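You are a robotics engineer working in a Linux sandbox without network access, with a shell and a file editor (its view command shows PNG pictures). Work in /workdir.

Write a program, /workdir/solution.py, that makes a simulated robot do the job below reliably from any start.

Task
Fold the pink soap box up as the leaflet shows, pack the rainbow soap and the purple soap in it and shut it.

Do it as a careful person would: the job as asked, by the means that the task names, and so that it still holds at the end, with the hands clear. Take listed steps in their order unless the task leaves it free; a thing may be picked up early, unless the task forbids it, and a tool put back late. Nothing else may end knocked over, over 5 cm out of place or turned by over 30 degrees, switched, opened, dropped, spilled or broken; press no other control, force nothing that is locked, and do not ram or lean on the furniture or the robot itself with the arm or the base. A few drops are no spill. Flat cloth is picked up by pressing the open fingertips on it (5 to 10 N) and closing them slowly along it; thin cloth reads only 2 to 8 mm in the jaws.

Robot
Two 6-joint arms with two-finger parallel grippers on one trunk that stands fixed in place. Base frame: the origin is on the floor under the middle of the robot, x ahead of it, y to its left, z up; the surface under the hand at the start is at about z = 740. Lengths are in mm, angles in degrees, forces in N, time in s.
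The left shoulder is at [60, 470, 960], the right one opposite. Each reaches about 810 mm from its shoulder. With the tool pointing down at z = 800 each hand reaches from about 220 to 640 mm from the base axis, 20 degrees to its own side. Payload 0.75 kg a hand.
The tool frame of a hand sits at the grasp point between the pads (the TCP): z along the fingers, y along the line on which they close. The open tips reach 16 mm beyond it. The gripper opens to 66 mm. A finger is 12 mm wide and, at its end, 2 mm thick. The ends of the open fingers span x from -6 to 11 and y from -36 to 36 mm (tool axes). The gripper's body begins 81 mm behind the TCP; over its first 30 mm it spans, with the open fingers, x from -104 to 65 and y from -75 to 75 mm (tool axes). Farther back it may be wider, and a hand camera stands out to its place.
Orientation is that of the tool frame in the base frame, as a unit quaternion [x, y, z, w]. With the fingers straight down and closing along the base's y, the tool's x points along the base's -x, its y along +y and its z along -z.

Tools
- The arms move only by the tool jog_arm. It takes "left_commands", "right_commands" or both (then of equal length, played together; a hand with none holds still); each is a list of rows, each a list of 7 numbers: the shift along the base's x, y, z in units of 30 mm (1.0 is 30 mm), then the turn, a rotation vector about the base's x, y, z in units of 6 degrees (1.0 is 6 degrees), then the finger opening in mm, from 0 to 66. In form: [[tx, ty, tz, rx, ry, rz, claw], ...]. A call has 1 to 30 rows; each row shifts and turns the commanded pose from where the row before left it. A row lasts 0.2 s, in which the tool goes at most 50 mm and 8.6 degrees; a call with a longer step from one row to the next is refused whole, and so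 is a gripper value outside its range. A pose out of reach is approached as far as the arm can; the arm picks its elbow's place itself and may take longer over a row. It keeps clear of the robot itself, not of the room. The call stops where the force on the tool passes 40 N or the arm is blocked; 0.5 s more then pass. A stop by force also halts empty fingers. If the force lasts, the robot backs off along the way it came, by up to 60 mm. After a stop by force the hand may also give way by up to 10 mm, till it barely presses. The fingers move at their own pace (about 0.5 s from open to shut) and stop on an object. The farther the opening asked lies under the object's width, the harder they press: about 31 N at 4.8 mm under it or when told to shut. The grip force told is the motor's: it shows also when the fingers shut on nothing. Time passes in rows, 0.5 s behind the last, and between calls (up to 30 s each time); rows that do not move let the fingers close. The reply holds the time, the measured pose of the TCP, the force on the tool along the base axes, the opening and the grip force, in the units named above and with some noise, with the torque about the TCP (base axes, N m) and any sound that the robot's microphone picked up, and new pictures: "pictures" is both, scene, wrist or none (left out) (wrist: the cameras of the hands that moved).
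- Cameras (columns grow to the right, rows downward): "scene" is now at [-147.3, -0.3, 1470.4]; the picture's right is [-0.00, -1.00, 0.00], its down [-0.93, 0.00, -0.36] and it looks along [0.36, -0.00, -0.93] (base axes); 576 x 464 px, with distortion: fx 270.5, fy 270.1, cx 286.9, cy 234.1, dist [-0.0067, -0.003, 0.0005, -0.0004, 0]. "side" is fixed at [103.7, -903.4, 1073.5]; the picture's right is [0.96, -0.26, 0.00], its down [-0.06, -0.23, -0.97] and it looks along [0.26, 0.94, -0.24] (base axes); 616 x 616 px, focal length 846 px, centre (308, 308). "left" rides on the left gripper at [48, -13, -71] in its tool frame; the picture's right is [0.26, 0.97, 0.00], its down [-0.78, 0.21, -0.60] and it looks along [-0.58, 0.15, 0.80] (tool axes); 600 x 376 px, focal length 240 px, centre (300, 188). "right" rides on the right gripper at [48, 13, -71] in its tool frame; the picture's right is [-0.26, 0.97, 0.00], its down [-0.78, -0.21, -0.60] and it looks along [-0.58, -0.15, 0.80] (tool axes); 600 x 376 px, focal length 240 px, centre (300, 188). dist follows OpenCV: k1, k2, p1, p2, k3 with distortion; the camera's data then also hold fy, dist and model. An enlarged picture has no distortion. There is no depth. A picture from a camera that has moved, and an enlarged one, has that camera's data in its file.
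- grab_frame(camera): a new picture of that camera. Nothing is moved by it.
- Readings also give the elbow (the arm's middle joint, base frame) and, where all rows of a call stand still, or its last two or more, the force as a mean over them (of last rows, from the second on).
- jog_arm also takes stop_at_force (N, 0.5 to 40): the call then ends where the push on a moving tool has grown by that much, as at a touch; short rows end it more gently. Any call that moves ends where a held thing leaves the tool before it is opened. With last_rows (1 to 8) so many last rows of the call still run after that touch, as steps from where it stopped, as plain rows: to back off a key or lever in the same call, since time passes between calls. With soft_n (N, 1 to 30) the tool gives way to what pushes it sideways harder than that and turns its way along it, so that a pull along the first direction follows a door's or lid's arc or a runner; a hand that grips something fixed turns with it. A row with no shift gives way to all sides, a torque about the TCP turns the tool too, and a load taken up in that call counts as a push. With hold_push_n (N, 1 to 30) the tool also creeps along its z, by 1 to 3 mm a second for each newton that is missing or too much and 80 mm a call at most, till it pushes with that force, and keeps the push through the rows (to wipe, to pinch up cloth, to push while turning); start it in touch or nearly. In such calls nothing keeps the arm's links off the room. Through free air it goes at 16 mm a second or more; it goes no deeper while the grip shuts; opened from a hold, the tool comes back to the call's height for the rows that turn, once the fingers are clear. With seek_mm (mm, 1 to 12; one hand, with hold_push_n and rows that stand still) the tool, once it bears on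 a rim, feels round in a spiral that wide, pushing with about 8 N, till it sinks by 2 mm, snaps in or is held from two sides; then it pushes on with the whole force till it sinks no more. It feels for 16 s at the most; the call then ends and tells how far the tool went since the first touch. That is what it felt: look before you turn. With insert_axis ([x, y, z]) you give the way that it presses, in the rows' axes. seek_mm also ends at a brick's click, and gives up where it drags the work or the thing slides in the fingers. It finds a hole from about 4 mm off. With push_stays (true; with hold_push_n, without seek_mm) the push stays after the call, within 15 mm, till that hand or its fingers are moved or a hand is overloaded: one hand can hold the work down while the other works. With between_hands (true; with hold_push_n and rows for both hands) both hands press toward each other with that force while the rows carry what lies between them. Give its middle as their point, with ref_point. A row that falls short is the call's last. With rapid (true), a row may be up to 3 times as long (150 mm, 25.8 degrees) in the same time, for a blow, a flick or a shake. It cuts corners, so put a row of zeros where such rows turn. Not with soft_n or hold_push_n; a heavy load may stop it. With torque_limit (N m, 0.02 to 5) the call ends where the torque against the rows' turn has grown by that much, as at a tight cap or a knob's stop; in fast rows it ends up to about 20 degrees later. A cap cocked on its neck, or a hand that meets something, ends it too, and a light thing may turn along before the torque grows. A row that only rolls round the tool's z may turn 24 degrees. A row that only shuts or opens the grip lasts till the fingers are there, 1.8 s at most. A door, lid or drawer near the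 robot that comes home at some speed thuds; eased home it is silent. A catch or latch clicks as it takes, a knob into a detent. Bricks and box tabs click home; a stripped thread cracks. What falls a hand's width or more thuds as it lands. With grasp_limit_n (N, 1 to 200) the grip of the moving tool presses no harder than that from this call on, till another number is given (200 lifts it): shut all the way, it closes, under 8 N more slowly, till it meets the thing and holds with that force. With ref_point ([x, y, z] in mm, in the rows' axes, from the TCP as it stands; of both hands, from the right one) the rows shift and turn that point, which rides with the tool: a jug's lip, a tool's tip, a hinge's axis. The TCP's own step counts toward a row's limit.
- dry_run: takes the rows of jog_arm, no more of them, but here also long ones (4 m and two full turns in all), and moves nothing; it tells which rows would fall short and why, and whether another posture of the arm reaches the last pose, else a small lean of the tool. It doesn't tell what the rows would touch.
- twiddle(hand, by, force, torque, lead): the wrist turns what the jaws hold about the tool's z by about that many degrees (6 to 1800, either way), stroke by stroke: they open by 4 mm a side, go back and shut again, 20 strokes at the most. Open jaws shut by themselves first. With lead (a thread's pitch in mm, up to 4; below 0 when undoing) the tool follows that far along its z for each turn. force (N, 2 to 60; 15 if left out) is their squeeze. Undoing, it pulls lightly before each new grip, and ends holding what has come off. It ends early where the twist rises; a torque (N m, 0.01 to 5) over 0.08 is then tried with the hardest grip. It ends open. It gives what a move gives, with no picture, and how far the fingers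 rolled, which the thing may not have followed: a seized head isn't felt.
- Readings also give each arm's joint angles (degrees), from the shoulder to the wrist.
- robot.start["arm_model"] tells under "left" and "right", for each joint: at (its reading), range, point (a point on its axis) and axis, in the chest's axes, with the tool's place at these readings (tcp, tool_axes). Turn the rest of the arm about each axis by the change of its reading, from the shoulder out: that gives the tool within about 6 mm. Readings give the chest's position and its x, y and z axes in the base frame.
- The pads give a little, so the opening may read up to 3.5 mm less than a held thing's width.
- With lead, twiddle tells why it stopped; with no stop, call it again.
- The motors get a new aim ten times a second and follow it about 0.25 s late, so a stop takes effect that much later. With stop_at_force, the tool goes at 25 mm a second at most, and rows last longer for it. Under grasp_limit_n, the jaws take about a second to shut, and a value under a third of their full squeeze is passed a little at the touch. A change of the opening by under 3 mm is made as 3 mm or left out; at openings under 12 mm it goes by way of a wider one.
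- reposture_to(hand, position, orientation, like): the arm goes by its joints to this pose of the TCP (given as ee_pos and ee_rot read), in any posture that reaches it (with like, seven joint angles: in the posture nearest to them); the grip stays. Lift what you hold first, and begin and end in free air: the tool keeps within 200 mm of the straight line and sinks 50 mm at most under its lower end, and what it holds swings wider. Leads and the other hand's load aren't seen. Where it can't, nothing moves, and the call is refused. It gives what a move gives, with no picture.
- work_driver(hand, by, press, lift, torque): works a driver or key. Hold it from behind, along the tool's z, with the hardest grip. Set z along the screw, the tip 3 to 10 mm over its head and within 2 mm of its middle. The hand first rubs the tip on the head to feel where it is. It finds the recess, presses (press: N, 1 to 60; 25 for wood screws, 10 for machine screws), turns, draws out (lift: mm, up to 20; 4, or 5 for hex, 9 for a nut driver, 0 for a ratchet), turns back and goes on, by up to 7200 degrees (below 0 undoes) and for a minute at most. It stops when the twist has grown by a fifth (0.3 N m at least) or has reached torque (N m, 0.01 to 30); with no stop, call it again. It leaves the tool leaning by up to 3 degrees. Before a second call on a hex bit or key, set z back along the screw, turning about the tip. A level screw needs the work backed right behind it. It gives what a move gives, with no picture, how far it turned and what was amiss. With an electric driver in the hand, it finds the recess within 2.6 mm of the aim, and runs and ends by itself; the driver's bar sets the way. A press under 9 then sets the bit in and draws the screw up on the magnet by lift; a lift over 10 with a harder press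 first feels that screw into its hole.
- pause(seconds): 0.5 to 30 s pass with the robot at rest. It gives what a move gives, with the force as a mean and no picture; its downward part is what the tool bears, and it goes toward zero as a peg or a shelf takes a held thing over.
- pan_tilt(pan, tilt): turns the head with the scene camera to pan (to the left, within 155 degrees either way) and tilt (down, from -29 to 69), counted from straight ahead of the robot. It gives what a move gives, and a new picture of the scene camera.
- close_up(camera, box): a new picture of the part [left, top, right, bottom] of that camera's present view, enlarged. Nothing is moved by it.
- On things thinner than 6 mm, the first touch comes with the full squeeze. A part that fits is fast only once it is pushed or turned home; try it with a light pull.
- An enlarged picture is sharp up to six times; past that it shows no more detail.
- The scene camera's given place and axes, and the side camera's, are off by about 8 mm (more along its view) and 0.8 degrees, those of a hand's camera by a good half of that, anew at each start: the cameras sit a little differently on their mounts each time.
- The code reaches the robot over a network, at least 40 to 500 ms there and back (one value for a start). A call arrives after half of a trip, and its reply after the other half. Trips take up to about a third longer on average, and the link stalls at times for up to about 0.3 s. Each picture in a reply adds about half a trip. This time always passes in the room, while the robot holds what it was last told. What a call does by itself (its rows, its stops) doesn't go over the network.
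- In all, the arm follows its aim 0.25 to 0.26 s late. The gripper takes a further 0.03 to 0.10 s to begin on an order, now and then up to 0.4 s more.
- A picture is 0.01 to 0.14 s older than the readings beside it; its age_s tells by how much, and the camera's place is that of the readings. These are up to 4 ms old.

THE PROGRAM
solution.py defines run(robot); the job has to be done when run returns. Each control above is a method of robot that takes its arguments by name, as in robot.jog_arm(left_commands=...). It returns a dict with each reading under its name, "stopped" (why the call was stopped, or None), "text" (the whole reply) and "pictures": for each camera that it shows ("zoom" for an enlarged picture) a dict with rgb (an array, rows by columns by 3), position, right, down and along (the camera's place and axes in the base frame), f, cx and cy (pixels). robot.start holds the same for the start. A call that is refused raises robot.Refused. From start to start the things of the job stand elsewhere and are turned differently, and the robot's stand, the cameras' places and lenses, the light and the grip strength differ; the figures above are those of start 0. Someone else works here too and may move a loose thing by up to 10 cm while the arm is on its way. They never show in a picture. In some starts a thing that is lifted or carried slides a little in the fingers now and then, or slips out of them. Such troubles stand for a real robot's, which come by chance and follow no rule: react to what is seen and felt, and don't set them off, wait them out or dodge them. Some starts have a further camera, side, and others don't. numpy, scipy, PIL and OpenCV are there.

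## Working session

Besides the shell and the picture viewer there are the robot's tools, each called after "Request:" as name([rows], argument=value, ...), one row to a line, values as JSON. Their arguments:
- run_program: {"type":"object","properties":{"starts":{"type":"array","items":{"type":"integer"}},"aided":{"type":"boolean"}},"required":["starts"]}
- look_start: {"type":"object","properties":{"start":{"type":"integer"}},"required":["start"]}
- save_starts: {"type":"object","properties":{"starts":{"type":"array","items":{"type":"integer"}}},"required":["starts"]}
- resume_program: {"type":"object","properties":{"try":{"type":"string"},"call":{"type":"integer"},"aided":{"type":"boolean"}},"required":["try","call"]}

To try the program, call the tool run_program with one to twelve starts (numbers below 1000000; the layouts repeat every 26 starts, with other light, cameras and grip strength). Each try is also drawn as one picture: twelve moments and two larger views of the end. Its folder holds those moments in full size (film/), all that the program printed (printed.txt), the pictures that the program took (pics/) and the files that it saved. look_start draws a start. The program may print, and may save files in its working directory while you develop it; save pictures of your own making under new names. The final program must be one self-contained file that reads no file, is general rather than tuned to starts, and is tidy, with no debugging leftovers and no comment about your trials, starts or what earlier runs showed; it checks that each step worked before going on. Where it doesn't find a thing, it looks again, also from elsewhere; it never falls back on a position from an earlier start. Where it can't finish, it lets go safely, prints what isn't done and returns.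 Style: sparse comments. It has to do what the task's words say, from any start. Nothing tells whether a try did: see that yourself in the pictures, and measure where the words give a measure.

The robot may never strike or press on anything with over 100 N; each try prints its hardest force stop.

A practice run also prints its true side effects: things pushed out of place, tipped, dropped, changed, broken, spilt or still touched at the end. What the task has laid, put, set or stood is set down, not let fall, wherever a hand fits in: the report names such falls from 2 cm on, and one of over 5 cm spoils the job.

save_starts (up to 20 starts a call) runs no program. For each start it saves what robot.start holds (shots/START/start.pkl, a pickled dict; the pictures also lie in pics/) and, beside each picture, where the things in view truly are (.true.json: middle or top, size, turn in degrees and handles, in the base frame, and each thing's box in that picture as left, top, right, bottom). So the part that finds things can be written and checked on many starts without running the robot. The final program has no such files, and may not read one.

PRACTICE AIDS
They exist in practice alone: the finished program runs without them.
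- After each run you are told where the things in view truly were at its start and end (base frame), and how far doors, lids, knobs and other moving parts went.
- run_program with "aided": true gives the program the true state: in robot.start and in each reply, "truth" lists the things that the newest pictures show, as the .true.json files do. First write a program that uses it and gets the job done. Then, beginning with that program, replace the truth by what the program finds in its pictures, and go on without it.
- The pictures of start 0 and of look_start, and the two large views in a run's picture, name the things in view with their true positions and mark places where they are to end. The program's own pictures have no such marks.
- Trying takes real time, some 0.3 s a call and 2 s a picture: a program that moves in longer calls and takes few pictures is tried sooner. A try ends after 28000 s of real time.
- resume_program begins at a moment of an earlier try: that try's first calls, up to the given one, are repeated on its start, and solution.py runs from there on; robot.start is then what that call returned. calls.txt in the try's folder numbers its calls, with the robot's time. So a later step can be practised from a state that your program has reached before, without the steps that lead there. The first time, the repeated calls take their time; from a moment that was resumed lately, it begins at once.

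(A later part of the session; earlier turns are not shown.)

```bash
cd /workdir && grep -n "do front" runs/101_start313/log.txt | head -3; awk '/do front wall/{c++} c==1' runs/101_start313/log.txt | head -75 | cut -c1-250
```

```text
162:#263 do front wall [338.  175.7 156.7] 0.21 left [[-90 [0.0 40.0 -60.0 36.0 0.60]] [-90 [0.0 68.0 -60.0 36.0 0.60]]]
270:#517 do front wall [341.8 172.5 155.4] 0.21 left [[-90 [0.0 40.0 -60.0 36.0 0.60]] [-90 [0.0 68.0 -60.0 36.0 0.60]]]
357:#731 do front wall [340.5 170.5 155.2] 0.19 left [[-90 [0.0 40.0 -60.0 36.0 0.60]] [-90 [0.0 68.0 -60.0 36.0 0.60]]]
#263 do front wall [338.  175.7 156.7] 0.21 left [[-90 [0.0 40.0 -60.0 36.0 0.60]] [-90 [0.0 68.0 -60.0 36.0 0.60]]]
#265 locate left [[135 1.00] [136 1.00]] [4.9 0.5] {}  |  err [-0.1  0.2 -0.3]
#267 locate right [[127 1.00] [131 1.00]] [-4.2 -3.6] {}  |  err [-4.3 -3.5 -0. ]
#269 press right [  0.   0. -14.] [ 1.5  5.9 12.7]
#270 press right [  0.   0. -25.] [ 1.6  4.6 24.6]
#271 press right [  0.    0.  -28.8] [ 5.5 11.5 29. ]
#272 locate left [[125 1.00] [125 1.00]] [-0.4 -0.7] {}  |  err [-0.6  0.5 -0.4]
#274 table [ 5.6 -2. ] [-1.4  3.5 15. ]
#276 press right [  1.    2.3 -28.8] [-1.2 -1.9 28.2]
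#277 press right [  1.6   3.7 -28.8] [ 4.5  6.1 28.8]
#278 press right [  2.    4.6 -28.8] [ 1.5  3.  30. ]
#278 pressed [-0.9 -1.6] [ 4.  10.7 15.3] |  at [342. 174. 157.   0.] | [-4.7  8.3] 10 | [-5.7 13.1] 10 | [-7.4 18.8] 8 | [-9.6 22.8] 10 | [-12.9  28.5] 8 | [-17.2  33.7] 9
#286 pried [-17.2  33.7] 35.1 |  {IW:11.4 WT:13.2 FW:24.1}
#288 press right [  0.    0.  -23.1] [ 1.3  3.8 24.4]
#289 press right [  0.    0.  -27.2] [ 4.2  7.1 27.1]
#292 [73 0 12] [72.  -1.6] |  {IW:0.10 WT:-0.50 FW:4.3}
#294 [71.5 8 8] [69.9  7.8] |  {WT:1.2 FW:12.7}
#296 [70 15 3] [67.6 14.9] |  {IW:2.8 WT:3.6 FW:16.3}
#298 [66 23 -4] [63.9 23.7] |  {IW:6.2 WT:7.4 FW:20.0}
#300 [60 27 -8] [61.6 28.5] |  {IW:8.3 WT:9.4}
#302 [51 29 -6] [47.  34.2] |  {IW:13.3 WT:38.0} at [343. 172. 156.   0.]
#304 [38 29 3] [31.6 32.5] |  {IW:11.0 WT:43.2 FW:28.0}
#306 [26 27 10] [21.3 27.4] |  {IW:2.8 WT:30.1 FW:45.9}
#308 bent [21.3 27.4] |  {WT:27.3}
#312 locate left [[93 1.00] [93 1.00]] [ 0.9 -3.8] {front wall:22.4 wall top:25.8} [[40702 22.4 25.8] [40670 26.9 18.7] [40692 24.9 21.7]] |  {IW:1.4 WT:20.1 FW:24.2} err [ 1.3 -0.3 -0.2]
#319 [71.5 8 8] [66.2  6.8] |  {WT:18.2 FW:10.0}
#321 [70 15 3] [61.8 14.4] |  {WT:21.0 FW:18.0}
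#323 [66 23 -4] [56.5 22.9] |  {IW:3.7 WT:27.5 FW:21.6}
#325 [60 27 -8] [52.  27.6] |  {IW:6.6 WT:34.2}
#327 [51 29 -6] [40.4 30.1] |  {WT:36.1 FW:32.5}
#329 [38 29 3] [30.6 29.6] |  {FW:37.4}
#331 [26 27 10] [21.1 27.3] |  {IW:1.9 WT:27.9 FW:50.6}
#333 bent [21.1 27.3] |  {WT:24.8}
#337 locate left [[110 1.00] [107 1.00]] [-0.3 -0.7] {front wall:27.2 wall top:22.5} [[39934 24.9 26.2] [39926 28.6 20.4] [39950 27.2 22.5]] |  {WT:20.1 FW:27.1} err [ 1.  -1.  -0.1]
#344 [71.5 8 8] [66.2  7.6] |  {IW:0.60 WT:18.4 FW:10.8}
#346 [70 15 3] [61.9 15.6] |  {WT:20.7 FW:18.9}
#348 [66 23 -4] [56.6 23.9] |  {IW:3.6 WT:27.2 FW:23.0}
#350 [60 27 -8] [51.8 27.6] |  {IW:6.0 WT:32.9 FW:25.3}
#352 [51 29 -6] [39.6 30. ] |  {WT:34.2 FW:36.0}
#354 [38 29 3] [30.3 28.9] |  {FW:39.8}
#356 [26 27 10] [23.  27.2] |  {IW:1.9 WT:28.1 FW:49.2}
#358 bent [23.  27.2] |  {WT:25.1 FW:50.6}
#362 locate left [[110 1.00] [105 1.00]] [-0.1  0.4] {front wall:24.9 wall top:25.2} [[40201 24.9 25.2] [40179 29.3 17.9] [40199 27.0 21.5]] |  {WT:20.1 FW:26.3} err [ 0.9 -0.6 -0.2]
#369 [71.5 8 8] [66.7  7.3] |  {IW:0.50 WT:17.8 FW:10.1}
#371 [70 15 3] [62.2 15. ] |  {WT:20.2 FW:18.2}
#373 [66 23 -4] [57.1 23.1] |  {IW:3.4 WT:26.8 FW:22.1}
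#375 [60 27 -8] [52.2 27.1] |  {IW:6.0 WT:32.9 FW:24.1}
#377 [51 29 -6] [40.1 30.2] |  {WT:34.0 FW:35.2}
#379 [38 29 3] [30.4 29.4] |  {FW:39.1}
#381 [26 27 10] [21.  27.7] |  {IW:1.5 WT:26.6 FW:52.2}
#383 bent [21.  27.7] |  {WT:24.4}
#387 locate left [[94 1.00] [99 1.00]] [-0.3 -0.1] {front wall:30.0 wall top:19.5} [[39909 26.8 24.4] [39936 30.0 19.5] [39905 28.5 21.8]] |  {WT:20.1 FW:27.8} err [ 0.6 -0.7 -0. ]
#393 table [ 5.3 -1.8] [ 0.8  0.4 10.2]
#395 press right [  1.    2.3 -27.2] [ 0.1 -2.8 31.8]
#396 press right [  1.6   3.7 -27.2] [-2.7 -6.  31.1]
#397 press right [  2.    4.6 -27.2] [ -7.1 -11.9  28.4]
#397 pressed [ 0.1 -1.6] [ 4.  11.9 15.5] |  {IW:-1.0 WT:13.3 FW:1.4} | [-13.7   8.9] 1 | [-16.2  13.7] 1 | [-16.9  17.9] 2 | [-18.6  23.8] 1 | [-21.9  29.2] 1 | [-25.4  33.3] 1
#405 pried [-25.4  33.3] 35.1 |  {IW:2.6 WT:24.8 FW:29.5}
#407 press right [  0.    0.  -21.7] [-1.2 -2.4 24.8]
#408 press right [  0.    0.  -25.7] [ 0.2 -0.6 27.3]
#409 press right [  0.    0.  -28.1] [ 5.4  7.8 32.6]
#413 [73 0 12] [70.4 -1.4] |  {IW:-0.10 WT:15.4 FW:3.3}
#415 [71.5 8 8] [66.2  8.4] |  {WT:18.2 FW:13.7}
#417 [70 15 3] [62.8 16. ] |  {IW:1.1 WT:21.1 FW:18.7}
#419 [66 23 -4] [57.9 24. ] |  {IW:3.4 WT:26.7 FW:23.0}
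#421 [60 27 -8] [54.  27.3] |  {IW:6.9 WT:34.7 FW:20.4}
#423 [51 29 -6] [41.  30.3] |  {FW:36.3}
#425 [38 29 3] [30.9 29.5] |  {IW:5.9 WT:33.8 FW:40.2}
#427 [26 27 10] [20.7 27.2] |  {WT:25.0 IW:1.4 FW:53.8}
#429 bent [20.7 27.2] |  {WT:24.0}
#433 locate left [[97 1.00] [95 1.00]] [0.6 0.7] {front wall:26.9 wall top:25.3} [[40236 26.9 25.3] [40190 29.9 20.6] [40200 28.8 22.2]] |  {WT:20.1 FW:28.7} err [ 0.2 -0.  -0.2]
#440 [71.5 8 8] [66.7  7.2] |  {WT:17.6 FW:10.3}
#442 [70 15 3] [62.6 15.1] |  {WT:19.5 FW:18.5}
#444 [66 23 -4] [56.9 23.9] |  {IW:2.7 WT:25.1 FW:23.9}
#446 [60 27 -8] [52.9 28.8] |  {IW:5.1 WT:30.8}
```

```bash
cd /workdir && cat src/a_core.py
```

```text
"""Folds the pink mailer box, packs both soaps and shuts the lid."""
import re
from contextlib import suppress
from functools import lru_cache
from itertools import permutations, product

import cv2
import numpy as np
from scipy import ndimage, sparse
from scipy.optimize import least_squares
from scipy.sparse.csgraph import dijkstra
from scipy.spatial import cKDTree
from scipy.spatial.transform import Rotation

TABLE = 740.0
PLATFORM = 172, 830  # x and z of the front edge of the robot's platform
UP = np.array([0.0, 0.0, 1.0])
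NO_FORCE = np.zeros(3)
TIP = np.array([2.7, 0.0, 16.0])  # middle between the finger ends, tool frame
HOLD_READING = 31  # force read on the hand that holds the box down


class Failed(Exception):
    pass


class Slipped(Failed):
    pass


def first(items):
    return items[0]


def vec(*v):
    return np.array(v, float)


def unit(v):
    return np.asarray(v, float) / np.linalg.norm(v)


def cross(a, b):
    return vec(a[1] * b[2] - a[2] * b[1], a[2] * b[0] - a[0] * b[2], a[0] * b[1] - a[1] * b[0])


def exp3(w):
    return cv2.Rodrigues(np.asarray(w, float))[0]


def log3(R):
    v = vec(R[2, 1] - R[1, 2], R[0, 2] - R[2, 0], R[1, 0] - R[0, 1]) / 2
    s, c = np.linalg.norm(v), (np.trace(R) - 1) / 2
    if c < -0.99:
        return Rotation.from_matrix(R).as_rotvec()
    return v if s < 1e-9 else v * np.arctan2(s, c) / s


def turn(axis, degrees):
    return exp3(unit(axis) * np.radians(degrees))


def wrap(degrees):
    return (degrees + 180) % 360 - 180


def sind(a):
    return np.sin(np.radians(a))


def cosd(a):
    return np.cos(np.radians(a))


class Pose:
    def __init__(self, p, R=np.eye(3)):
        self.p, self.R = np.array(p, float), R

    def __mul__(self, other):
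        return Pose(self.p + self.R @ other.p, self.R @ other.R)

    def __call__(self, points):
        return np.asarray(points, float) @ self.R.T + self.p

    def inv(self):
        return Pose(-self.R.T @ self.p, self.R.T)

    def shifted(self, *d):
        return Pose(self.p + np.ravel(d), self.R)

    def to(self, other):
        return np.r_[other.p - self.p, log3(other.R @ self.R.T)]

    def step(self, d):
        return Pose(self.p + d[:3], exp3(d[3:]) @ self.R)

    def swung(self, point, axis, degrees):
        R = turn(axis, degrees)
        return Pose(point + R @ (self.p - point), R @ self.R)

    @property
    def yaw(self):
        return np.degrees(np.arctan2(self.R[1, 0], self.R[0, 0]))


ORIGIN = Pose((0, 0, 0))


def flat_pose(x, y, yaw):
    return Pose([x, y, TABLE], turn(UP, yaw))


def aim(heading, lean, roll=0.0):
    """Tool axes for fingers that lean from straight down toward a heading.

    At roll 0 the jaws close crosswise to the heading, with the camera below the fingers.
    """
    return turn(UP, heading) @ turn((0, 1, 0), 180 - lean) @ turn(UP, roll)


def heading_of(direction):
    return np.degrees(np.arctan2(direction[1], direction[0]))


def placed(point, R, on_hand):
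    return Pose(point - R @ np.array(on_hand, float), R)


@lru_cache
def hand_points(opening, spacing=12):
    """Points that fill the hand. Its parts are given by cross sections: x from, to, y from, to, way behind the ends."""
    parts = [[(-22, 22, -77, 77, 85), (-42, 28, -77, 77, 115)], [(30, 62, -26, 26, 84), (30, 62, -26, 26, 112)],
             [(-113, -105, -25, 25, 103), (-126, -40, -25, 25, 127), (-76, -40, -25, 25, 152)],
             [(-48, 30, -28, 28, 115), (-48, 30, -28, 28, 235)]]
    finger = vec((-5, 5, 0, 2, 0), (-30, 28, 4.5, 27, 57), (-24, 24, 4.5, 27, 85)) + vec(0, 0, 1, 1, 0) * opening / 2
    parts += [finger, finger * (1, 1, -1, -1, 1)]
    between = lambda a, b, length: np.linspace(a, b, int(abs(length) / spacing) + 2)
    return np.unique([(x, y, -depth) for part in parts for a, b in zip(part, part[1:])
                      for x0, x1, y0, y1, depth in between(a, b, b[4] - a[4])
                      for x in between(x0, x1, x1 - x0) for y in between(y0, y1, y1 - y0)], axis=0)


def yawed(degrees):
    c, s = cosd(degrees), sind(degrees)
    return np.stack([c, -s, 0 * c, s, c, 0 * c, 0 * c, 0 * c, 0 * c + 1], -1).reshape(*np.shape(degrees), 3, 3)


class Arm:
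    """Kinematics, calibration and friction feed-forward of one arm. Poses are those of the finger ends."""

    JOINTS = [0, 1, 3, 4, 5, 6]
    BAND = np.radians([0.2, 0.55, 0.45, 0.15, 0.18, 0.15])
    BAND_PER_NM = np.radians([0, 0.075, 0, 0, 0, 0])
    SAG_PER_NM = np.radians([0, 0.17, 0.085, 0, 0, 0])
    STIFFNESS = vec(140, 260, 230, 60, 60, 30)
    # joint zeros, link lag, link sag (degrees), camera shift (mm), camera turn (degrees)
    CAL_MEAN = np.r_[np.zeros(6), -0.05, -0.15, -0.15, -0.12, -0.05, -0.1, np.zeros(8)]
    CAL_SD = np.r_[1, 1, 1, 2.5, 2.5, 2.5, np.full(6, 0.05), 0.06, 0.15, np.full(3, 4.0), np.full(3, 0.35)]

    def __init__(self, start, name):
        model, chest = start["arm_model"][name], np.array(start["chest position"])
        self.name, self.sign = name, 1 if name == "left" else -1
        self.zero = np.radians(model["at"])[self.JOINTS]
        self.limits = np.radians(model["range"])[self.JOINTS]
        self.points = np.array(model["point"])[self.JOINTS] + chest
        self.axes = np.array([unit(model["axis"][j]) for j in self.JOINTS])
        axes = Rotation.from_matrix(np.array(model["tool_axes"]).T).as_matrix()
        self.home = Pose(model["tcp"] + chest, axes)
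        self.stretched = self.fk(np.zeros(6))
        self.rest = Pose((380, 470 * self.sign, 950), aim(0, 10))
        self.cal = self.CAL_MEAN.copy()
        self.side = np.zeros(6)
        self.read(start)
        self.claw = 66.0
        self.trim = np.zeros(18)  # offset of the command, friction band, local rest
        self.trim_cov = np.diag(np.radians([0] * 6 + [0.1, 0.2, 0.1] + [0.06] * 9) ** 2)
        self.give_in()
        self.guess_command()

    def read(self, reply):
        get = lambda key: np.array(reply[f"{self.name}_{key}"], float)
        tcp = Pose(get("ee_pos"), Rotation.from_quat(get("ee_rot")).as_matrix())
        self.q = self.ik(tcp, np.radians(get("joint angles"))[self.JOINTS])[0]
        self.force, self.width = get("ft_force"), float(get("gripper_width"))

    def give_in(self):
        self.goal, self.load, self.strain = self.q.copy(), NO_FORCE, np.zeros(6)

    def guess_command(self, unplayed=None):
        """Estimates the robot's commanded pose, from the readings or by going back over rows that weren't played."""
        if unplayed is None:
            self.sent, self.trim[:6] = self.fk(self.q - self.SAG_PER_NM * self.gravity(self.q))[0], 0
        for row in reversed(unplayed or []):
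            self.sent = self.sent.step(-np.r_[np.multiply(row[:3], 30), np.radians(row[3:6]) * 6])
        self.trim_cov[:6] = self.trim_cov[:, :6] = 0
        self.trim_cov[:6, :6] = np.diag(np.r_[2, 2, 6, np.radians([0.7] * 3)] ** 2)

    def fk(self, q):
        R, t, axes, points = np.eye(3), np.zeros(3), [], []
        for axis, point, angle in zip(self.axes, self.points, q - self.zero):
            axes.append(R @ axis)
            points.append(R @ point + t)
            R = R @ exp3(axis * angle)
            t = points[-1] - R @ point
        return Pose(t, R) * self.home, np.array(axes), np.array(points)

    def jacobian(self, q, offset=np.zeros(3)):
        tcp, axes, points = self.fk(q)
        return tcp, np.r_[np.cross(axes, tcp(offset) - points).T, axes.T]

    def ik(self, tcp, q):
        weight = vec(1, 1, 1, 200, 200, 200)
        for _ in range(40):
            now, J = self.jacobian(q)
            error, J = now.to(tcp) * weight, J * weight[:, None]
            if np.linalg.norm(error) < 0.02:
                break
            d = np.linalg.solve(J.T @ J + 4 * np.eye(6), J.T @ error)
            q = np.clip(q + d * min(1, 0.3 / np.abs(d).max()), *self.limits.T)
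        return q, np.linalg.norm(error)

    def gravity(self, q):
        tcp, axes, p = self.fk(q)
        fore = 0.9 * (p[2] + p[4]) / 2 + 0.3 * p[5] + 0.7 * tcp((0, 0, -100))
        moments = fore + 0.8 * (p[1] + p[2]) / 2 - 2.7 * p[1], fore - 1.9 * p[2]
        return vec(0, *[-0.0098 * axes[j + 1] @ cross(m, UP) for j, m in enumerate(moments)], 0, 0, 0)

    def slack(self, gravity, side, cal):
        sag = vec(0, cal[12] * (gravity[1] - 7.5), cal[13] * (gravity[2] - 4), 0, 0, 0)
        return np.radians(cal[:6] + cal[6:12] * side + sag)

    def true_tcp(self, q, side, cal):
        return self.fk(q + self.slack(self.gravity(q), side, cal))[0]

    @property
    def pose(self):
        return self.true_tcp(self.q, self.side, self.cal) * Pose(TIP)

    @property
    def target(self):
        return self.true_tcp(self.goal, self.side, self.cal) * Pose(TIP)

    def mount(self, view):
        return self.fk(self.q)[0].inv() * view.pose

    def camera(self, mount, q=None, side=None, cal=None):
        q, side, cal = (self.q, self.side, self.cal) if q is None else (q, side, cal)
        return self.true_tcp(q, side, cal) * mount.step(np.r_[cal[14:17], np.radians(cal[17:])])

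    def trim_matrix(self, q, side):
        tcp, J = self.jacobian(q)
        weight = vec(1, 1, 1, 200, 200, 200)
        J = J * weight[:, None]
        inverse = np.linalg.solve(J.T @ J + 400 * np.eye(6), J.T) * weight
        return np.c_[inverse[:, :3], inverse[:, 3:] @ tcp.R, np.diag(side), np.eye(6)]

    def motor_aim(self, q, side, load):
        g = self.gravity(q)
        push = self.jacobian(q, TIP)[1][:3].T @ load / 1000 / self.STIFFNESS
        band = self.BAND + self.BAND_PER_NM * np.abs(g)
        return q + band * side - self.SAG_PER_NM * g + push + self.strain + self.trim_matrix(q, side) @ self.trim

    def learn(self, moved):
        """After a move through free air, what is left of the error trims the feed-forward."""
        drift = np.radians(0.1) * min(1.0, np.abs(moved).max() / 0.3 + 0.2)
        self.trim_cov[12:, 12:] += np.eye(6) * drift ** 2
        sliding = np.abs(self.side) > 0.99
        if sliding.any():
            H = self.trim_matrix(self.goal, self.side)[sliding]
            gain = self.trim_cov @ H.T @ np.linalg.inv(H @ self.trim_cov @ H.T + np.eye(len(H)) * np.radians(0.07) ** 2)
            self.trim += gain @ np.clip((self.goal - self.q)[sliding], -0.03, 0.03)
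            self.trim_cov -= gain @ H @ self.trim_cov

    def absorb(self, limit):
        """What the joints lag behind under a load is kept as a lead of the command, up to a force."""
        strain = self.strain + self.goal - self.q
        J = self.jacobian(self.q, TIP)[1][:3]
        force = np.linalg.solve(J @ (J / self.STIFFNESS).T / 1000, J @ strain)
        self.strain, self.goal = strain * min(1, limit / (np.linalg.norm(force) + 1e-6)), self.q.copy()

    def trace(self, poses, speed):
        """Link angles along straight lines through the poses."""
        now, path = self.target, []
        q = self.goal + self.slack(self.gravity(self.goal), self.side, self.cal)
        for pose in poses:
            d = now.to(pose)
            n = int(np.ceil(max(np.linalg.norm(d[:3]) / speed, np.linalg.norm(d[3:]) / min(0.1, speed / 90), 1e-3)))
            for k in range(1, n + 1):
                q, miss = self.ik(now.step(d * k / n) * Pose(-TIP), q)
                if miss > 3:
                    raise Failed(f"the {self.name} hand can't reach {pose.p.round()}")
                path.append(q)
            now = pose
        return path

    def postures(self, p, R):
        """Joint angles (degrees) for many poses at once, and the weight's moment on the shoulder."""
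        tcp, _, joints = self.stretched
        upper, fore = joints[2] - joints[1], np.linalg.norm(joints[4] - joints[2])
        hand = tcp(TIP) - joints[4]
        wrist = p - R @ hand - joints[1]
        azimuth, out = heading_of(wrist.T), np.hypot(wrist[:, 0], wrist[:, 1])
        span, length = np.linalg.norm(wrist, axis=1), np.linalg.norm(upper)
        corner = lambda a, b: np.degrees(np.arccos(np.clip((a * a + span * span - b * b) / (2 * a * span), -1, 1)))
        slope = np.degrees(np.arctan2(out, wrist[:, 2]))
        rise, dip = slope - corner(length, fore), slope + corner(fore, length)
        shoulder = rise - heading_of(upper[[2, 0]])
        M = yawed(-azimuth) @ R
        s, c = sind(dip)[:, None], cosd(dip)[:, None]
        x, y, z = c * M[:, 0] - s * M[:, 2], M[:, 1], s * M[:, 0] + c * M[:, 2]
        q = np.c_[-azimuth, shoulder, dip - shoulder, -heading_of([x[:, 2], y[:, 2]]),
                  np.degrees(np.arccos(np.clip(z[:, 2], -1, 1))), -heading_of([-z[:, 0], z[:, 1]])]
        q[:, [0, 3, 5]] *= self.sign
        return q, 0.0098 * (0.85 * length * sind(rise) + 1.45 * out + 102 * M[:, 0, 2])

    def route(self, pose, detour):
        """Poses on the way that the joints would take, raised so that it doesn't sag, and shifted by a detour."""
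        end, start = np.radians(self.postures(pose.p[None], pose.R[None])[0][0]), self.target
        way = [start.shifted(detour)]
        for k in np.linspace(0, 1, int(np.abs(end - self.goal).max() / 0.4) + 2)[1:-1]:
            at = self.fk(self.goal + k * (end - self.goal))[0] * Pose(TIP)
            at.p[2] = max(at.p[2], start.p[2] + k * (pose.p[2] - start.p[2]))
            way.append(at.shifted(detour))
        way.append(pose.shifted(detour))
        return way + [pose] if np.any(detour) else way[1:]

    def stay(self, count, claw=None, load=None):
        return self.rows([self.target] * count, claw=claw, load=load)

    def row(self, q):
        tcp = self.fk(q)[0]
        d, self.sent = self.sent.to(tcp), tcp
        n = int(max(np.linalg.norm(d[:3]) / 48, np.degrees(np.linalg.norm(d[3:])) / 8.4)) + 1
        return [[*map(float, d[:3] / 30 / n), *map(float, np.degrees(d[3:]) / 6 / n), float(self.claw)]] * n

    def rows(self, poses, speed=10.0, claw=None, load=None):
        """Rows through the poses. Speed is in mm a row; load is the force to exert by the end."""
        rows, path = [], self.trace(poses, speed)
        link = self.goal + self.slack(self.gravity(self.goal), self.side, self.cal)
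        load0, load1 = self.load, self.load if load is None else np.array(load, float)
        self.claw = self.claw if claw is None else claw
        relax = 0 if load is None else self.strain / len(path)
        for k, q in enumerate(path):
            side = np.clip(self.side + (q - link) / np.radians(0.05), -1, 1)
            # Joints that turn back are first taken across their dead band.
            if np.abs(side - self.side)[:3].max() > 1 and np.abs(q - link).max() < 0.04:
                here = link - self.slack(self.gravity(self.goal), side, self.cal)
                rows += self.row(self.motor_aim(here, side, self.load))
            self.side, link = side, q
            self.load, self.strain = load0 + (load1 - load0) * (k + 1) / len(path), self.strain - relax
            self.goal = q - self.slack(self.gravity(self.goal), side, self.cal)
            rows += self.row(self.motor_aim(self.goal, side, self.load))
        return rows


class Rig:
    def __init__(self, robot):
        self.robot = robot
        self.left, self.right = Arm(robot.start, "left"), Arm(robot.start, "right")
        self.arms = self.left, self.right
        self.room = None
        self.grey = {}

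    def other(self, arm):
        return self.right if arm is self.left else self.left

    @staticmethod
    def pad(rows):
        length = max(map(len, rows.values()))
        for arm, own in rows.items():
            own += [[0.0] * 6 + [float(arm.claw)]] * (length - len(own))
        return length

    def send(self, rows):
        for k in range(0, self.pad(rows), 30):
            reply = self.robot.jog_arm(**{f"{arm.name}_commands": own[k:k + 30] for arm, own in rows.items()})
            for arm in self.arms:
                arm.read(reply)
            if reply["stopped"]:
                LOG("STOP", reply["stopped"][:90], "now the measured" in reply["stopped"])  #DEV
                self.after_stop(rows)
                raise (Slipped if "left the tool" in reply["stopped"] else Failed)(reply["stopped"])
            if "out of reach" in reply["text"]:
                LOG("REACH", [l[:200] for l in reply["text"].split("\n") if "out of reach" in l])  #DEV
                played = k + int(re.search(r"out of reach.*?row (\d+)", reply["text"])[1]) - 1
                for arm, own in rows.items():
                    arm.guess_command(own[played:] if arm.load.any() else None)
                    arm.give_in()
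                raise Failed("a pose was out of reach")
        return reply

    def after_stop(self, moved):
        """A stop sets the command of both arms to where they are. An arm that was only pressing presses again."""
        for arm in self.arms:
            arm.guess_command()
            if arm in moved:
                arm.give_in()
        for arm in self.arms:
            if arm.load.any():
                load, arm.load = arm.load, NO_FORCE
                self.send({arm: arm.stay(4, load=load)})
                if np.linalg.norm(arm.force) > HOLD_READING:
                    self.bear_down(arm)

    def move(self, arm, *poses, speed=25.0, claw=None, load=None, free=False):
        """Free tells that nothing is touched, so that the move may trim the feed-forward."""
        before = arm.goal
        self.send({arm: arm.rows(poses or [arm.target], speed, claw, load)})
        if free:
            lag = np.linalg.norm(arm.pose.p - arm.target.p)
            if lag > 7: LOG("LAG", arm.name, arm.pose.p - arm.target.p)  #DEV
            if lag > 25:
                arm.give_in()
                arm.guess_command()
                raise Failed(f"the {arm.name} hand is held up")
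            arm.learn(arm.goal - before)

    def travel(self, arm, pose, *then, claw=None, speed=35):
        """Goes through free air, by a detour where the short way comes too near the other hand or the room."""
        other = self.other(arm)
        tree = cKDTree(other.pose(hand_points(round(other.width))))
        hand, options = hand_points(round(max(arm.width, claw or 0)), 30), []
        for x, y, z in ((0, 0, 0), (0, 0, 50), (0, 70, 30), (-50, 70, 80), (0, 150, 60), (-100, 120, 140)):
            with suppress(Failed):
                route = arm.route(pose, vec(x, y * arm.sign, z))
                points = np.array([arm.fk(q)[0](hand + TIP) for q in arm.trace(route, 35)])
                gaps = tree.query(points, distance_upper_bound=40)[0].min(1)
                if self.room:
                    gaps = np.minimum(gaps, self.room.clearance(points).min(1))
                options.append((gaps.min(), route))
                if gaps.min() >= min(30, gaps[0] - 2, gaps[-1] - 2):
                    break
        if len(options) > 1: LOG("detour", arm.name, [o[0] for o in options])  #DEV
        if not options:
            raise Failed(f"the {arm.name} hand finds no way to {pose.p.round()}")
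        _, route = max(options, key=first)
        self.move(arm, *route, *then, speed=speed, claw=claw, free=True)

    def park(self, arm):
        if np.linalg.norm(arm.target.p - arm.rest.p) > 30:
            self.travel(arm, arm.rest, speed=45)

    def move_together(self, arms, stations, speed, load=None):
        """The hands pass stations in step; each station has a pose for each hand."""
        rows = {arm: [] for arm in arms}
        for poses in stations:
            for arm, pose in zip(arms, poses):
                rows[arm] += arm.rows([pose], speed, 0, load)
            self.pad(rows)
        self.send(rows)

    def servo(self, arm, pose, limit=10, claw=None, tolerance=1.5, tries=3):
        """Goes to a pose against a load that isn't known. Gives the distance that is left."""
        for _ in range(tries):
            arm.absorb(limit)
            with suppress(Slipped):
                self.move(arm, pose, speed=5, claw=claw)
            miss = np.linalg.norm(arm.pose.p - pose.p)
            if miss < tolerance:
                break
        return miss

    def urge(self, arm, direction, tolerance=2):
        """Pushes harder while the hand is short of its aim in a direction. Gives how short it stays."""
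        short = lambda: (arm.target.p - arm.pose.p) @ direction
        for _ in range(3):
            if short() > tolerance and np.linalg.norm(arm.force) < 24:
                self.send({arm: arm.stay(3, load=arm.load + np.clip(short(), 2, 6) * direction)})
        return short()

    def press(self, arm, pose):
        self.send({arm: arm.rows([pose], 4) + arm.stay(3, load=-14 * UP)})
        self.bear_down(arm)

    def bear_down(self, arm):
        """Presses more or less till the force reads as it should."""
        for _ in range(3):
            missing = HOLD_READING - np.linalg.norm(arm.force)
            LOG("press", arm.name, arm.load, arm.force)  #DEV
            if -2 < missing < 3:
                break
            self.send({arm: arm.stay(2, load=(*arm.load[:2], np.clip(arm.load[2] - 0.65 * missing, -37, -5)))})

    def grab(self, arm):
        return View(self.robot.grab_frame(camera=arm.name)["pictures"][arm.name], self.grey.get(arm.name))

    def look(self, arm):
        """A picture from the hand's camera, placed by the calibrated arm."""
        view = self.grab(arm)
        view.pose = arm.camera(arm.mount(view))
        view.hide_fingers(arm.pose, arm.width)
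        return view

    def overview(self):
        for arm in self.arms:
            self.park(arm)
        wide = View(self.robot.pan_tilt(pan=0, tilt=53)["pictures"]["scene"])
        uv = wide.project([(x, y, TABLE) for x in (215, 720) for y in (-430, 480)])
        picture = self.robot.close_up(camera="scene", box=np.r_[uv.min(0), uv.max(0)].tolist())["pictures"]["zoom"]
        table = [(x, y, TABLE) for x in range(260, 560, 10) for y in range(-300, 560, 10)]
        view = View(picture, View(picture).grey_at(table))
        view.hide_platform()
        return view
```

```bash
cd /workdir && cat src/b_card.py src/e_plan.py src/g_run.py
```

```text
# The blank in its own frame: x along the box, y toward the lid, origin under the middle of the floor.
CARD = 2.9
SOAP = vec(64, 50, 24)


def mirrored(*half):
    return list(half) + [(-x, y) for x, y in half[::-1]]


def traced(corners, spacing=4):
    return np.concatenate([np.linspace(a, b, int(np.linalg.norm(b - a) / spacing) + 2)[:-1]
                           for a, b in zip(corners, np.roll(corners, -1, 0))])


class Panel:
    def __init__(self, parent, crease, outward, corners):
        self.parent, self.crease, self.out = parent, vec(*crease, CARD / 2), vec(*outward, 0)
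        self.axis = cross(self.out, UP)
        self.corners = np.c_[corners, np.zeros(len(corners))]
        self.length = ((self.corners - self.crease) @ self.out).max()
        self.rim = traced(self.corners, 8)


def cut_blank():
    panels = {
        "floor": Panel(None, (0, 0), (0, 1), mirrored((86.5, 51.5), (86.5, -51.5))),
        "front wall": Panel("floor", (0, -51.5), (0, -1), mirrored((87, -51.5), (87, -88))),
        "wall top": Panel("front wall", (0, -88), (0, -1), mirrored((84, -88), (84, -94.5))),
        "inner wall": Panel("wall top", (0, -94.5), (0, -1), mirrored(
            (83.5, -94.5), (81.1, -127.8), (65.1, -127.8), (63.3, -130.4), (31.9, -130.4), (30.2, -127.8))),
        "back wall": Panel("floor", (0, 51.5), (0, 1), mirrored((86.5, 87.6), (86.5, 51.5))),
        "lid": Panel("back wall", (0, 87.6), (0, 1), mirrored((82.5, 180.5), (82.5, 87.6))),
        "lid flap": Panel("lid", (0, 180.5), (0, 1), mirrored((65.8, 208.1), (77.3, 180.5)))}
    for hand, s in (("left", -1), ("right", 1)):
        panels[f"{hand} side"] = Panel("floor", (86.5 * s, 0), (s, 0), vec(s, 1) * [
            (86.5, 48.2), (122.7, 48.2), (122.7, -48.2), (86.5, -48.2)])
        panels[f"{hand} lid wing"] = Panel("lid", (82.3 * s, 140), (s, 0), vec(s, 1) * [
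            (82.3, 173.5), (110.4, 163.1), (110.4, 124.6), (103.2, 110.4), (95.3, 100), (82.3, 93.6)])
        for end, t in (("front", -1), ("back", 1)):
            panels[f"{hand} {end} ear"] = Panel(f"{hand} side", (105 * s, 48.2 * t), (0, t), vec(s, t) * [
                (90.1, 48.2), (90.1, 92.6), (111, 92.6), (120.9, 73), (120.9, 48.2)])
    return panels


PANELS = cut_blank()


@lru_cache
def surfaces(name):
    """A panel's surfaces as outline, normal and kind."""
    corners = PANELS[name].corners
    joined = [panel for other, panel in PANELS.items() if panel.parent and name in (other, panel.parent)]
    found = [(corners, -UP, "pink"), (corners + CARD * UP, UP, "pink")]
    for a, b in zip(corners, np.roll(corners, -1, 0)):
        normal, strip = cross(unit(b - a), UP), np.array([a, b, b + CARD * UP, a + CARD * UP])
        bent = any(np.abs((strip - panel.crease) @ panel.out).max() < 1 for panel in joined)
        found.append((strip, normal * np.sign(normal @ (a - corners.mean(0))), "pink" if bent else "cut"))
    if name == "floor":
        slot = np.c_[mirrored((18.2, -46), (18.2, -41.8)), np.full(4, CARD + 0.05)]
        found += [(slot + (x, 0, 0), UP, "slot") for x in (-47.5, 47.5)]
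    return [(traced(outline), normal, kind) for outline, normal, kind in found]


def hangs_on(name, crease):
    return name is not None and (name == crease or hangs_on(PANELS[name].parent, crease))


def panel_frames(pose, angles):
    """For each panel, the pose that takes its place in the flat blank to where it is now."""
    frames = {"floor": pose}
    for name, panel in PANELS.items():
        if panel.parent:
            frames[name] = frames[panel.parent] * ORIGIN.swung(panel.crease, panel.axis, angles.get(name, 0))
    return frames


def card_points(angles):
    return np.concatenate([frame(PANELS[name].rim) for name, frame in panel_frames(ORIGIN, angles).items()])


class Crease:
    """Where to put one finger's end to fold a panel up from a flat one. Places are (outward, up) from the crease."""

    def __init__(self, box, name, roll, opening, along=0, lean=12, length=None):
        panel = PANELS[name]
        self.out, self.lean, self.opening = box.R @ panel.out, lean, opening
        self.origin = box((panel.crease + along * np.abs(panel.axis)) * (1, 1, 0))
        self.length = length or panel.length
        self.R = aim(heading_of(-self.out), lean, roll)
        self.finger = vec(0, np.sign(self.R[:, 1] @ self.out) * opening / 2, 0)

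    def vector(self, u, z):
        return u * self.out + z * UP

    def leaning(self, lean):
        return turn(cross(UP, self.out), lean - self.lean) @ self.R

    def pose(self, u, z, lean=None):
        return placed(self.origin + self.vector(u, z), self.R if lean is None else self.leaning(lean), self.finger)

    def straddle(self, outer, inner):
        """The hand's pose and opening that put its two finger ends at two places."""
        du, dz = np.subtract(outer, inner)
        middle = self.origin + self.vector(*np.add(outer, inner) / 2)
        return Pose(middle, self.leaning(heading_of((du, -dz)))), float(np.hypot(du, dz))

    def place(self, arm):
        d = arm.pose(self.finger) - self.origin
        return vec(d @ self.out, d[2])

    def touching(self, angle, z):
        """How far out the finger's end is, at height z, when the finger bears on the panel's outside."""
        half, s, c = CARD / 2, sind(angle), cosd(angle)
        below_edge = half + self.length * s - half * c - z
        on_edge = self.length * c + half * s - below_edge * np.tan(np.radians(self.lean + 4.5))
        return max(on_edge, ((z - half) * c + half) / s)


HOLD_FORCE = -26 * UP
HOLDS = [aim(*angles) for angles in product(range(0, 360, 30), (12, 22, 29, 36), (180, 90, -90, 0))]
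DRAG_FORCE = -10 * UP
DRAG_SPOTS = (-104, -62), (104, -62), (-92, 140), (92, 140)


def excess(value, good, worst):
    return np.maximum((value - good) / (worst - good), 0) ** 2


def holding(spot, R):
    return Pose(vec(*spot, CARD + 5 * abs(R[2, 0])), R)


class Part:
    """A piece of work. Each way of doing it is a list of (pose, opening, force) in the box's frame."""

    def __init__(self, ways, spots=(), by_helper=False):
        self.ways, self.spots, self.by_helper = ways, list(spots), by_helper


class Stage:
    """Parts that are done with the box in one place, the helper holding it down at one of their spots."""

    def __init__(self, name, parts, result, perform, states=({},), workers=("left", "right")):
        self.name, self.parts, self.result, self.perform, self.workers = name, parts, result, perform, workers
        self.states = states  # what a failure may leave
        self.crowding = None


class Drag:
    """Closed hands press on the flat blank and draw it along. It takes two to turn it."""

    def __init__(self, arms, spots, lean):
        self.arms, self.spots, self.turns = arms, spots, len(arms) > 1
        self.axes = [aim(-80, 8, -90) if arm.name == "left" else aim(62, lean, 90) for arm in arms]
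        self.label = spots, lean  #DEV

    def poses(self, box, height=0):
        return [Pose(box((*spot, CARD + height)), R) for spot, R in zip(self.spots, self.axes)]


class Grip:
    """One hand has a side wall by its faces."""

    def __init__(self, arm, name, angle, flip, lean):
        panel = PANELS[name]
        pose = Pose(panel.crease + (panel.length - 15) * panel.out, np.c_[flip * panel.axis, flip * UP, -panel.out])
        self.arm, self.turns = arm, True
        self.pose = panel_frames(ORIGIN, {name: angle})[name] * pose * Pose((0, 0, 0), turn((0, 1, 0), lean))
        self.label = arm.name, name, flip, lean  #DEV


class Planner:
    """Finds where on the table a stage is easy for both arms, and how to slide the box there.

    Boxes are rows of x, y, yaw. Each term of a cost is 1 at its limit.
    """

    AXES = np.arange(260, 501, 20), np.arange(-100, 381, 20), np.arange(-180, 180, 10)
    REGRIP, PER_MM = 0.12, 0.0003

    def __init__(self, rig):
        self.rig = rig
        self.grid = None

    @staticmethod
    def world(boxes, points):
        return np.c_[boxes[:, :2], np.full(len(boxes), TABLE)][:, None] + points @ yawed(-boxes[:, 2])

    def effort(self, arm, p, R, opening, force, limit):
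        q, moment = arm.postures(p, R)
        out = p - arm.points[1]
        radius = np.hypot(out[:, 0], out[:, 1])
        moment += (radius * force[..., 2] - out[:, 2] * (force * out)[:, :2].sum(1) / radius) / 1000
        pushes = np.abs(force[..., :2]).max(initial=0) > 5
        terms = np.array([excess(q[:, 1], 52, 67), excess(q[:, 2], 60, 24), excess(np.abs(q[:, 3]), 100, 150),
                          excess(q[:, 4], 40, 15), excess(q[:, 4], 108, 120), excess(np.abs(q[:, 5]), 135, 163),
                          excess(moment, 9.5, 13), excess(radius, *((390, 310) if pushes else (330, 230))),
                          excess(self.rig.room.overhang(p), -20, 0) * (p[:, 2] < TABLE + 10)])
        cost = np.where(terms.max(0) <= limit, terms.sum(0), np.inf)
        alive = np.isfinite(cost)
        hand = p[alive, None] + hand_points(opening, 999) @ R[alive].swapaxes(1, 2)
        # The robot keeps its commanded pose off the platform, and that lies about 1 mm a newton beyond the real one.
        commanded = hand + np.broadcast_to(force, p.shape)[alive, None] - (6, 0, 10)
        gap = np.minimum(self.rig.room.clearance(hand), self.rig.room.to_platform(commanded)).min(1)
        cost[alive] += np.where(excess(gap, 25, 7) <= limit, excess(gap, 25, 7), np.inf)
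        return cost, q[:, 5]

    def hardest(self, arm, boxes, keys, limit):
        """The cost of the worst pose of a way, whose roll must not pass the wrist's stop."""
        cost, roll = np.zeros(len(boxes)), np.full(len(boxes), np.nan)
        for pose, opening, force in keys:
            alive = np.isfinite(cost)
            R = yawed(boxes[alive, 2])
            p = self.world(boxes[alive], pose.p[None])[:, 0]
            own, now = self.effort(arm, p, R @ pose.R, round(opening), R @ force, limit)
            cost[alive] = np.where(np.abs(now - roll[alive]) > 150, np.inf, np.maximum(cost[alive], own))
            roll[alive] = now
        return cost

    def room_for(self, boxes, angles, limit):
        gap = self.rig.room.clearance(self.world(boxes, card_points(angles)[::3])).min(1)
        overhang = self.rig.room.overhang(self.world(boxes, PANELS["floor"].rim[::4])).max(1)
        terms = np.array([excess(gap, 35, 8), excess(overhang, -10, 40)])
        return np.where(terms.max(0) <= limit, terms.sum(0), np.inf) / 2

    @staticmethod
    def crowding(part, states):
        """How near the holding hand comes to the working one and to raised card, by way, hold and spot."""
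        if not part.spots:
            return np.zeros((len(part.ways), len(HOLDS), 1))
        card = np.concatenate([card_points(angles) for angles in states])
        holds = [[holding(spot, R) for spot in part.spots] for R in HOLDS]
        hands = np.array([[hold(hand_points(0, 16)) for hold in row] for row in holds])
        raised = np.array([[hold.inv()(card[card[:, 2] > 8]) for hold in row] for row in holds])
        gap = lambda these, those, most: cKDTree(those).query(these, distance_upper_bound=most)[0].min(-1).clip(0, most)
        swept = [np.concatenate([pose(hand_points(round(opening))) for pose, opening, _ in keys])
                 for keys in part.ways.values()]
        cost = np.array([excess(gap(hands, points, 25), 25, 11) for points in swept])
        cost += excess(gap(raised, hand_points(0, 3), 12), 12, 4)
        off_first = np.linalg.norm(np.subtract(part.spots, part.spots[0]), axis=1)
        return np.where(cost <= 1, cost / 2 + off_first / 600, np.inf)

    def assess(self, stage, boxes, angles, limit):
        """The stage's cost for each box; for the first box also the worker, and the way and the hold of each part."""
        states = angles, {**angles, **stage.result}
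        if stage.crowding is None:
            stage.crowding = [self.crowding(part, states) for part in stage.parts]
        base = np.max([self.room_for(boxes, state, limit) for state in states], 0)
        best, choice = np.full(len(boxes), np.inf), None
        held = any(part.spots for part in stage.parts)
        holds = [h for h in range(len(HOLDS) if held else 1) if all(np.isfinite(c[:, h]).any() for c in stage.crowding)]
        wrist = lambda pose: pose((0, 0, -215))
        for worker in (arm for arm in self.rig.arms if arm.name in stage.workers):
            helper, cells, tables = self.rig.other(worker), np.flatnonzero(np.isfinite(base)), []
            for part in stage.parts:
                tables.append(np.array([self.hardest(helper if part.by_helper else worker, boxes[cells], keys, limit)
                                        for keys in part.ways.values()]))
                alive = np.isfinite(tables[-1]).any(0)
                cells, tables = cells[alive], [table[:, alive] for table in tables]
            outward = worker.sign * yawed(boxes[cells, 2])[:, 1]

            @lru_cache
            def holding_down(spot, h):
                return self.hardest(helper, boxes[cells], [(holding(spot, HOLDS[h]), 0, HOLD_FORCE)], limit)

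            for h in holds if len(cells) else []:
                total, ways = base[cells], []
                for part, table, crowding in zip(stage.parts, tables, stage.crowding):
                    table, chosen = table + crowding[:, h].min(1, keepdims=True), []
                    for k, (way, keys) in enumerate(part.ways.items()):
                        spot = part.spots[crowding[k, h].argmin()] if part.spots else None
                        hold = spot and holding(spot, HOLDS[h])
                        if hold and np.isfinite(table[k]).any():
                            apart = (np.array([wrist(key[0]) - wrist(hold) for key in keys]) @ outward.T).min(0)
                            table[k] += excess(apart, 130, 60) + 0.6 * holding_down(spot, h) / len(stage.parts) ** 0.5
                        chosen.append((way, hold))
                    total = total + table.min(0) / len(stage.parts) ** 0.5
                    ways.append(chosen[table[:, 0].argmin()])
                if cells[0] == 0 and total[0] < best[0]:
                    choice = worker, ways
                best[cells] = np.minimum(best[cells], total)
        return best, choice

    def handles(self, angles):
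        walls = [name for name in ("left side", "right side") if angles.get(name, 0) > 60]
        if walls:
            return [Grip(arm, name, angles[name], flip, lean)
                    for arm, name, flip, lean in product(self.rig.arms, walls, (1, -1), (-25, 0, 25))]
        return ([Drag(self.rig.arms, spots, lean) for spots in permutations(DRAG_SPOTS, 2) for lean in (20, 32)]
                + [Drag([arm], [spot], 20) for arm in self.rig.arms for spot in ((0, 0), (0, 130))])

    def handling(self, handle, boxes, limit):
        if isinstance(handle, Grip):
            keys = [(handle.pose.shifted(0, 0, rise), 26, NO_FORCE) for rise in (0, 45)]
            return self.hardest(handle.arm, boxes, keys, limit)
        tips = self.world(boxes, np.array([(*spot, CARD) for spot in handle.spots]))
        cost = excess(tips[:, 0, 1] - tips[:, -1, 1], 130, 70) * handle.turns
        cost[cost > limit] = np.inf
        for k, (arm, R) in enumerate(zip(handle.arms, handle.axes)):
            alive = np.isfinite(cost)
            cost[alive] += self.effort(arm, tips[alive, k], np.tile(R, (alive.sum(), 1, 1)), 0, DRAG_FORCE, limit)[0]
        return cost

    @staticmethod
    def apart(a, b):
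        d = a - b
        return np.sqrt(d[..., 0] ** 2 + d[..., 1] ** 2 + (2 * wrap(d[..., 2])) ** 2)

    def ways_from(self, here, angles, limit):
        """Shortest paths through a layer of the grid for each handle; the last layer is the box let go."""
        handles, count = self.handles(angles), len(self.grid)
        room = self.room_for(self.grid, angles, limit)
        free, ids = np.flatnonzero(np.isfinite(room)), np.arange(count).reshape(*map(len, self.AXES))
        steps = np.concatenate([np.c_[ids.ravel(), np.roll(ids, shift, (0, 1, 2)).ravel()]
                                for shift in product((-1, 0, 1), repeat=3) if any(shift)])
        lengths = self.apart(self.grid[steps[:, 0]], self.grid[steps[:, 1]])
        steps, lengths = steps[lengths < 40], lengths[lengths < 40]
        away, straight = self.apart(self.grid, here), self.grid[steps[:, 0], 2] == self.grid[steps[:, 1], 2]
        ahead = np.abs(wrap(self.grid[:, 2] - here[2])) <= 5
        let_go, source, edges = len(handles) * count, (len(handles) + 1) * count, []
        for k, handle in enumerate(handles):
            cost = np.full(count, np.inf)
            cost[free] = room[free] + self.handling(handle, self.grid[free], limit)
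            cells = np.flatnonzero(np.isfinite(cost))
            weight = self.PER_MM * lengths * (1 + 2 * cost[steps].sum(1))
            usable = np.isfinite(weight) & (straight | handle.turns)
            near, far = cells[(away[cells] < 45) & (ahead[cells] | handle.turns)], cells[away[cells] > 16]
            grip = self.REGRIP + self.handling(handle, here[None], limit + 0.3)[0] / 4 + 3 * self.PER_MM * away[near]
            edges += [np.c_[steps[usable] + k * count, weight[usable]],
                      np.c_[cells + let_go, cells + k * count, self.REGRIP + cost[cells] / 4],
                      np.c_[far + k * count, far + let_go, 1e-6 + cost[far] / 8],
                      np.c_[np.full(len(near), source), near + k * count, grip][np.isfinite(grip)]]
        start, end, weight = np.concatenate(edges).T
        graph = sparse.csr_matrix((weight, (start.astype(int), end.astype(int))), (source + 1,) * 2)
        distance, previous = dijkstra(graph, indices=source, return_predecessors=True)

        def first_leg(cell):
            nodes = [let_go + cell]
            while previous[nodes[-1]] != source:
                nodes.append(previous[nodes[-1]])
            nodes = np.array(nodes[::-1])
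            path = np.r_[[here], self.grid[nodes[:np.argmax(nodes >= let_go)] % count]]
            path[:, 2] = here[2] + np.r_[0, np.cumsum(wrap(np.diff(path[:, 2])))]
            for _ in range(2):
                path[1:-1] = (path[:-2] + 2 * path[1:-1] + path[2:]) / 4
            return handles[nodes[0] // count], [flat_pose(*row) for row in path]

        return distance[let_go:source], first_leg

    def plan(self, stages, box, angles, patience):
        """The stage to do next, with either how to do it here or the next slide of the box."""
        here = vec(*box.p[:2], box.yaw)
        self.grid = np.array(list(product(*self.AXES))) + (0, 0, (here[2] + 5) % 10 - 5)
        for limit in (1.0, 1.4):
            (cost,), choice, stage = min([(*self.assess(stage, here[None], angles, limit + 0.3), stage)
                                          for stage in stages], key=first)
            if cost > patience + self.REGRIP:
                distance, first_leg = self.ways_from(here, angles, limit)
                totals, there = min([(self.assess(other, self.grid, angles, limit)[0] + distance, other)
                                     for other in stages], key=lambda option: option[0].min())
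                cell = totals.argmin()
                LOG("plan", there.name, "here", cost, "there", self.grid[cell], totals[cell], distance[cell])  #DEV
                if totals[cell] + patience < cost:
                    return there, None, first_leg(cell)
            if choice:
                LOG("do", stage.name, here, cost, choice[0].name, [(w, h and (*h.p[:2], heading_of(h.R[:, 2]), np.degrees(np.arccos(-h.R[2, 2])), round(h.R[2, 0], 1))) for w, h in choice[1]])  #DEV
                return stage, choice, None
        raise Failed(f"there is no place within reach for the {stage.name}")


def run(robot):
    job = Job(robot)
    try:
        job.work()
    except Failed as trouble:
        left = [name for names in STEPS for name in names if name not in job.done]
        print(f"Stopped: {trouble}. Not done: {', '.join(left)}.")
    for arm in job.rig.arms:
        with suppress(Failed, robot.Refused):
            job.rig.park(arm)
```

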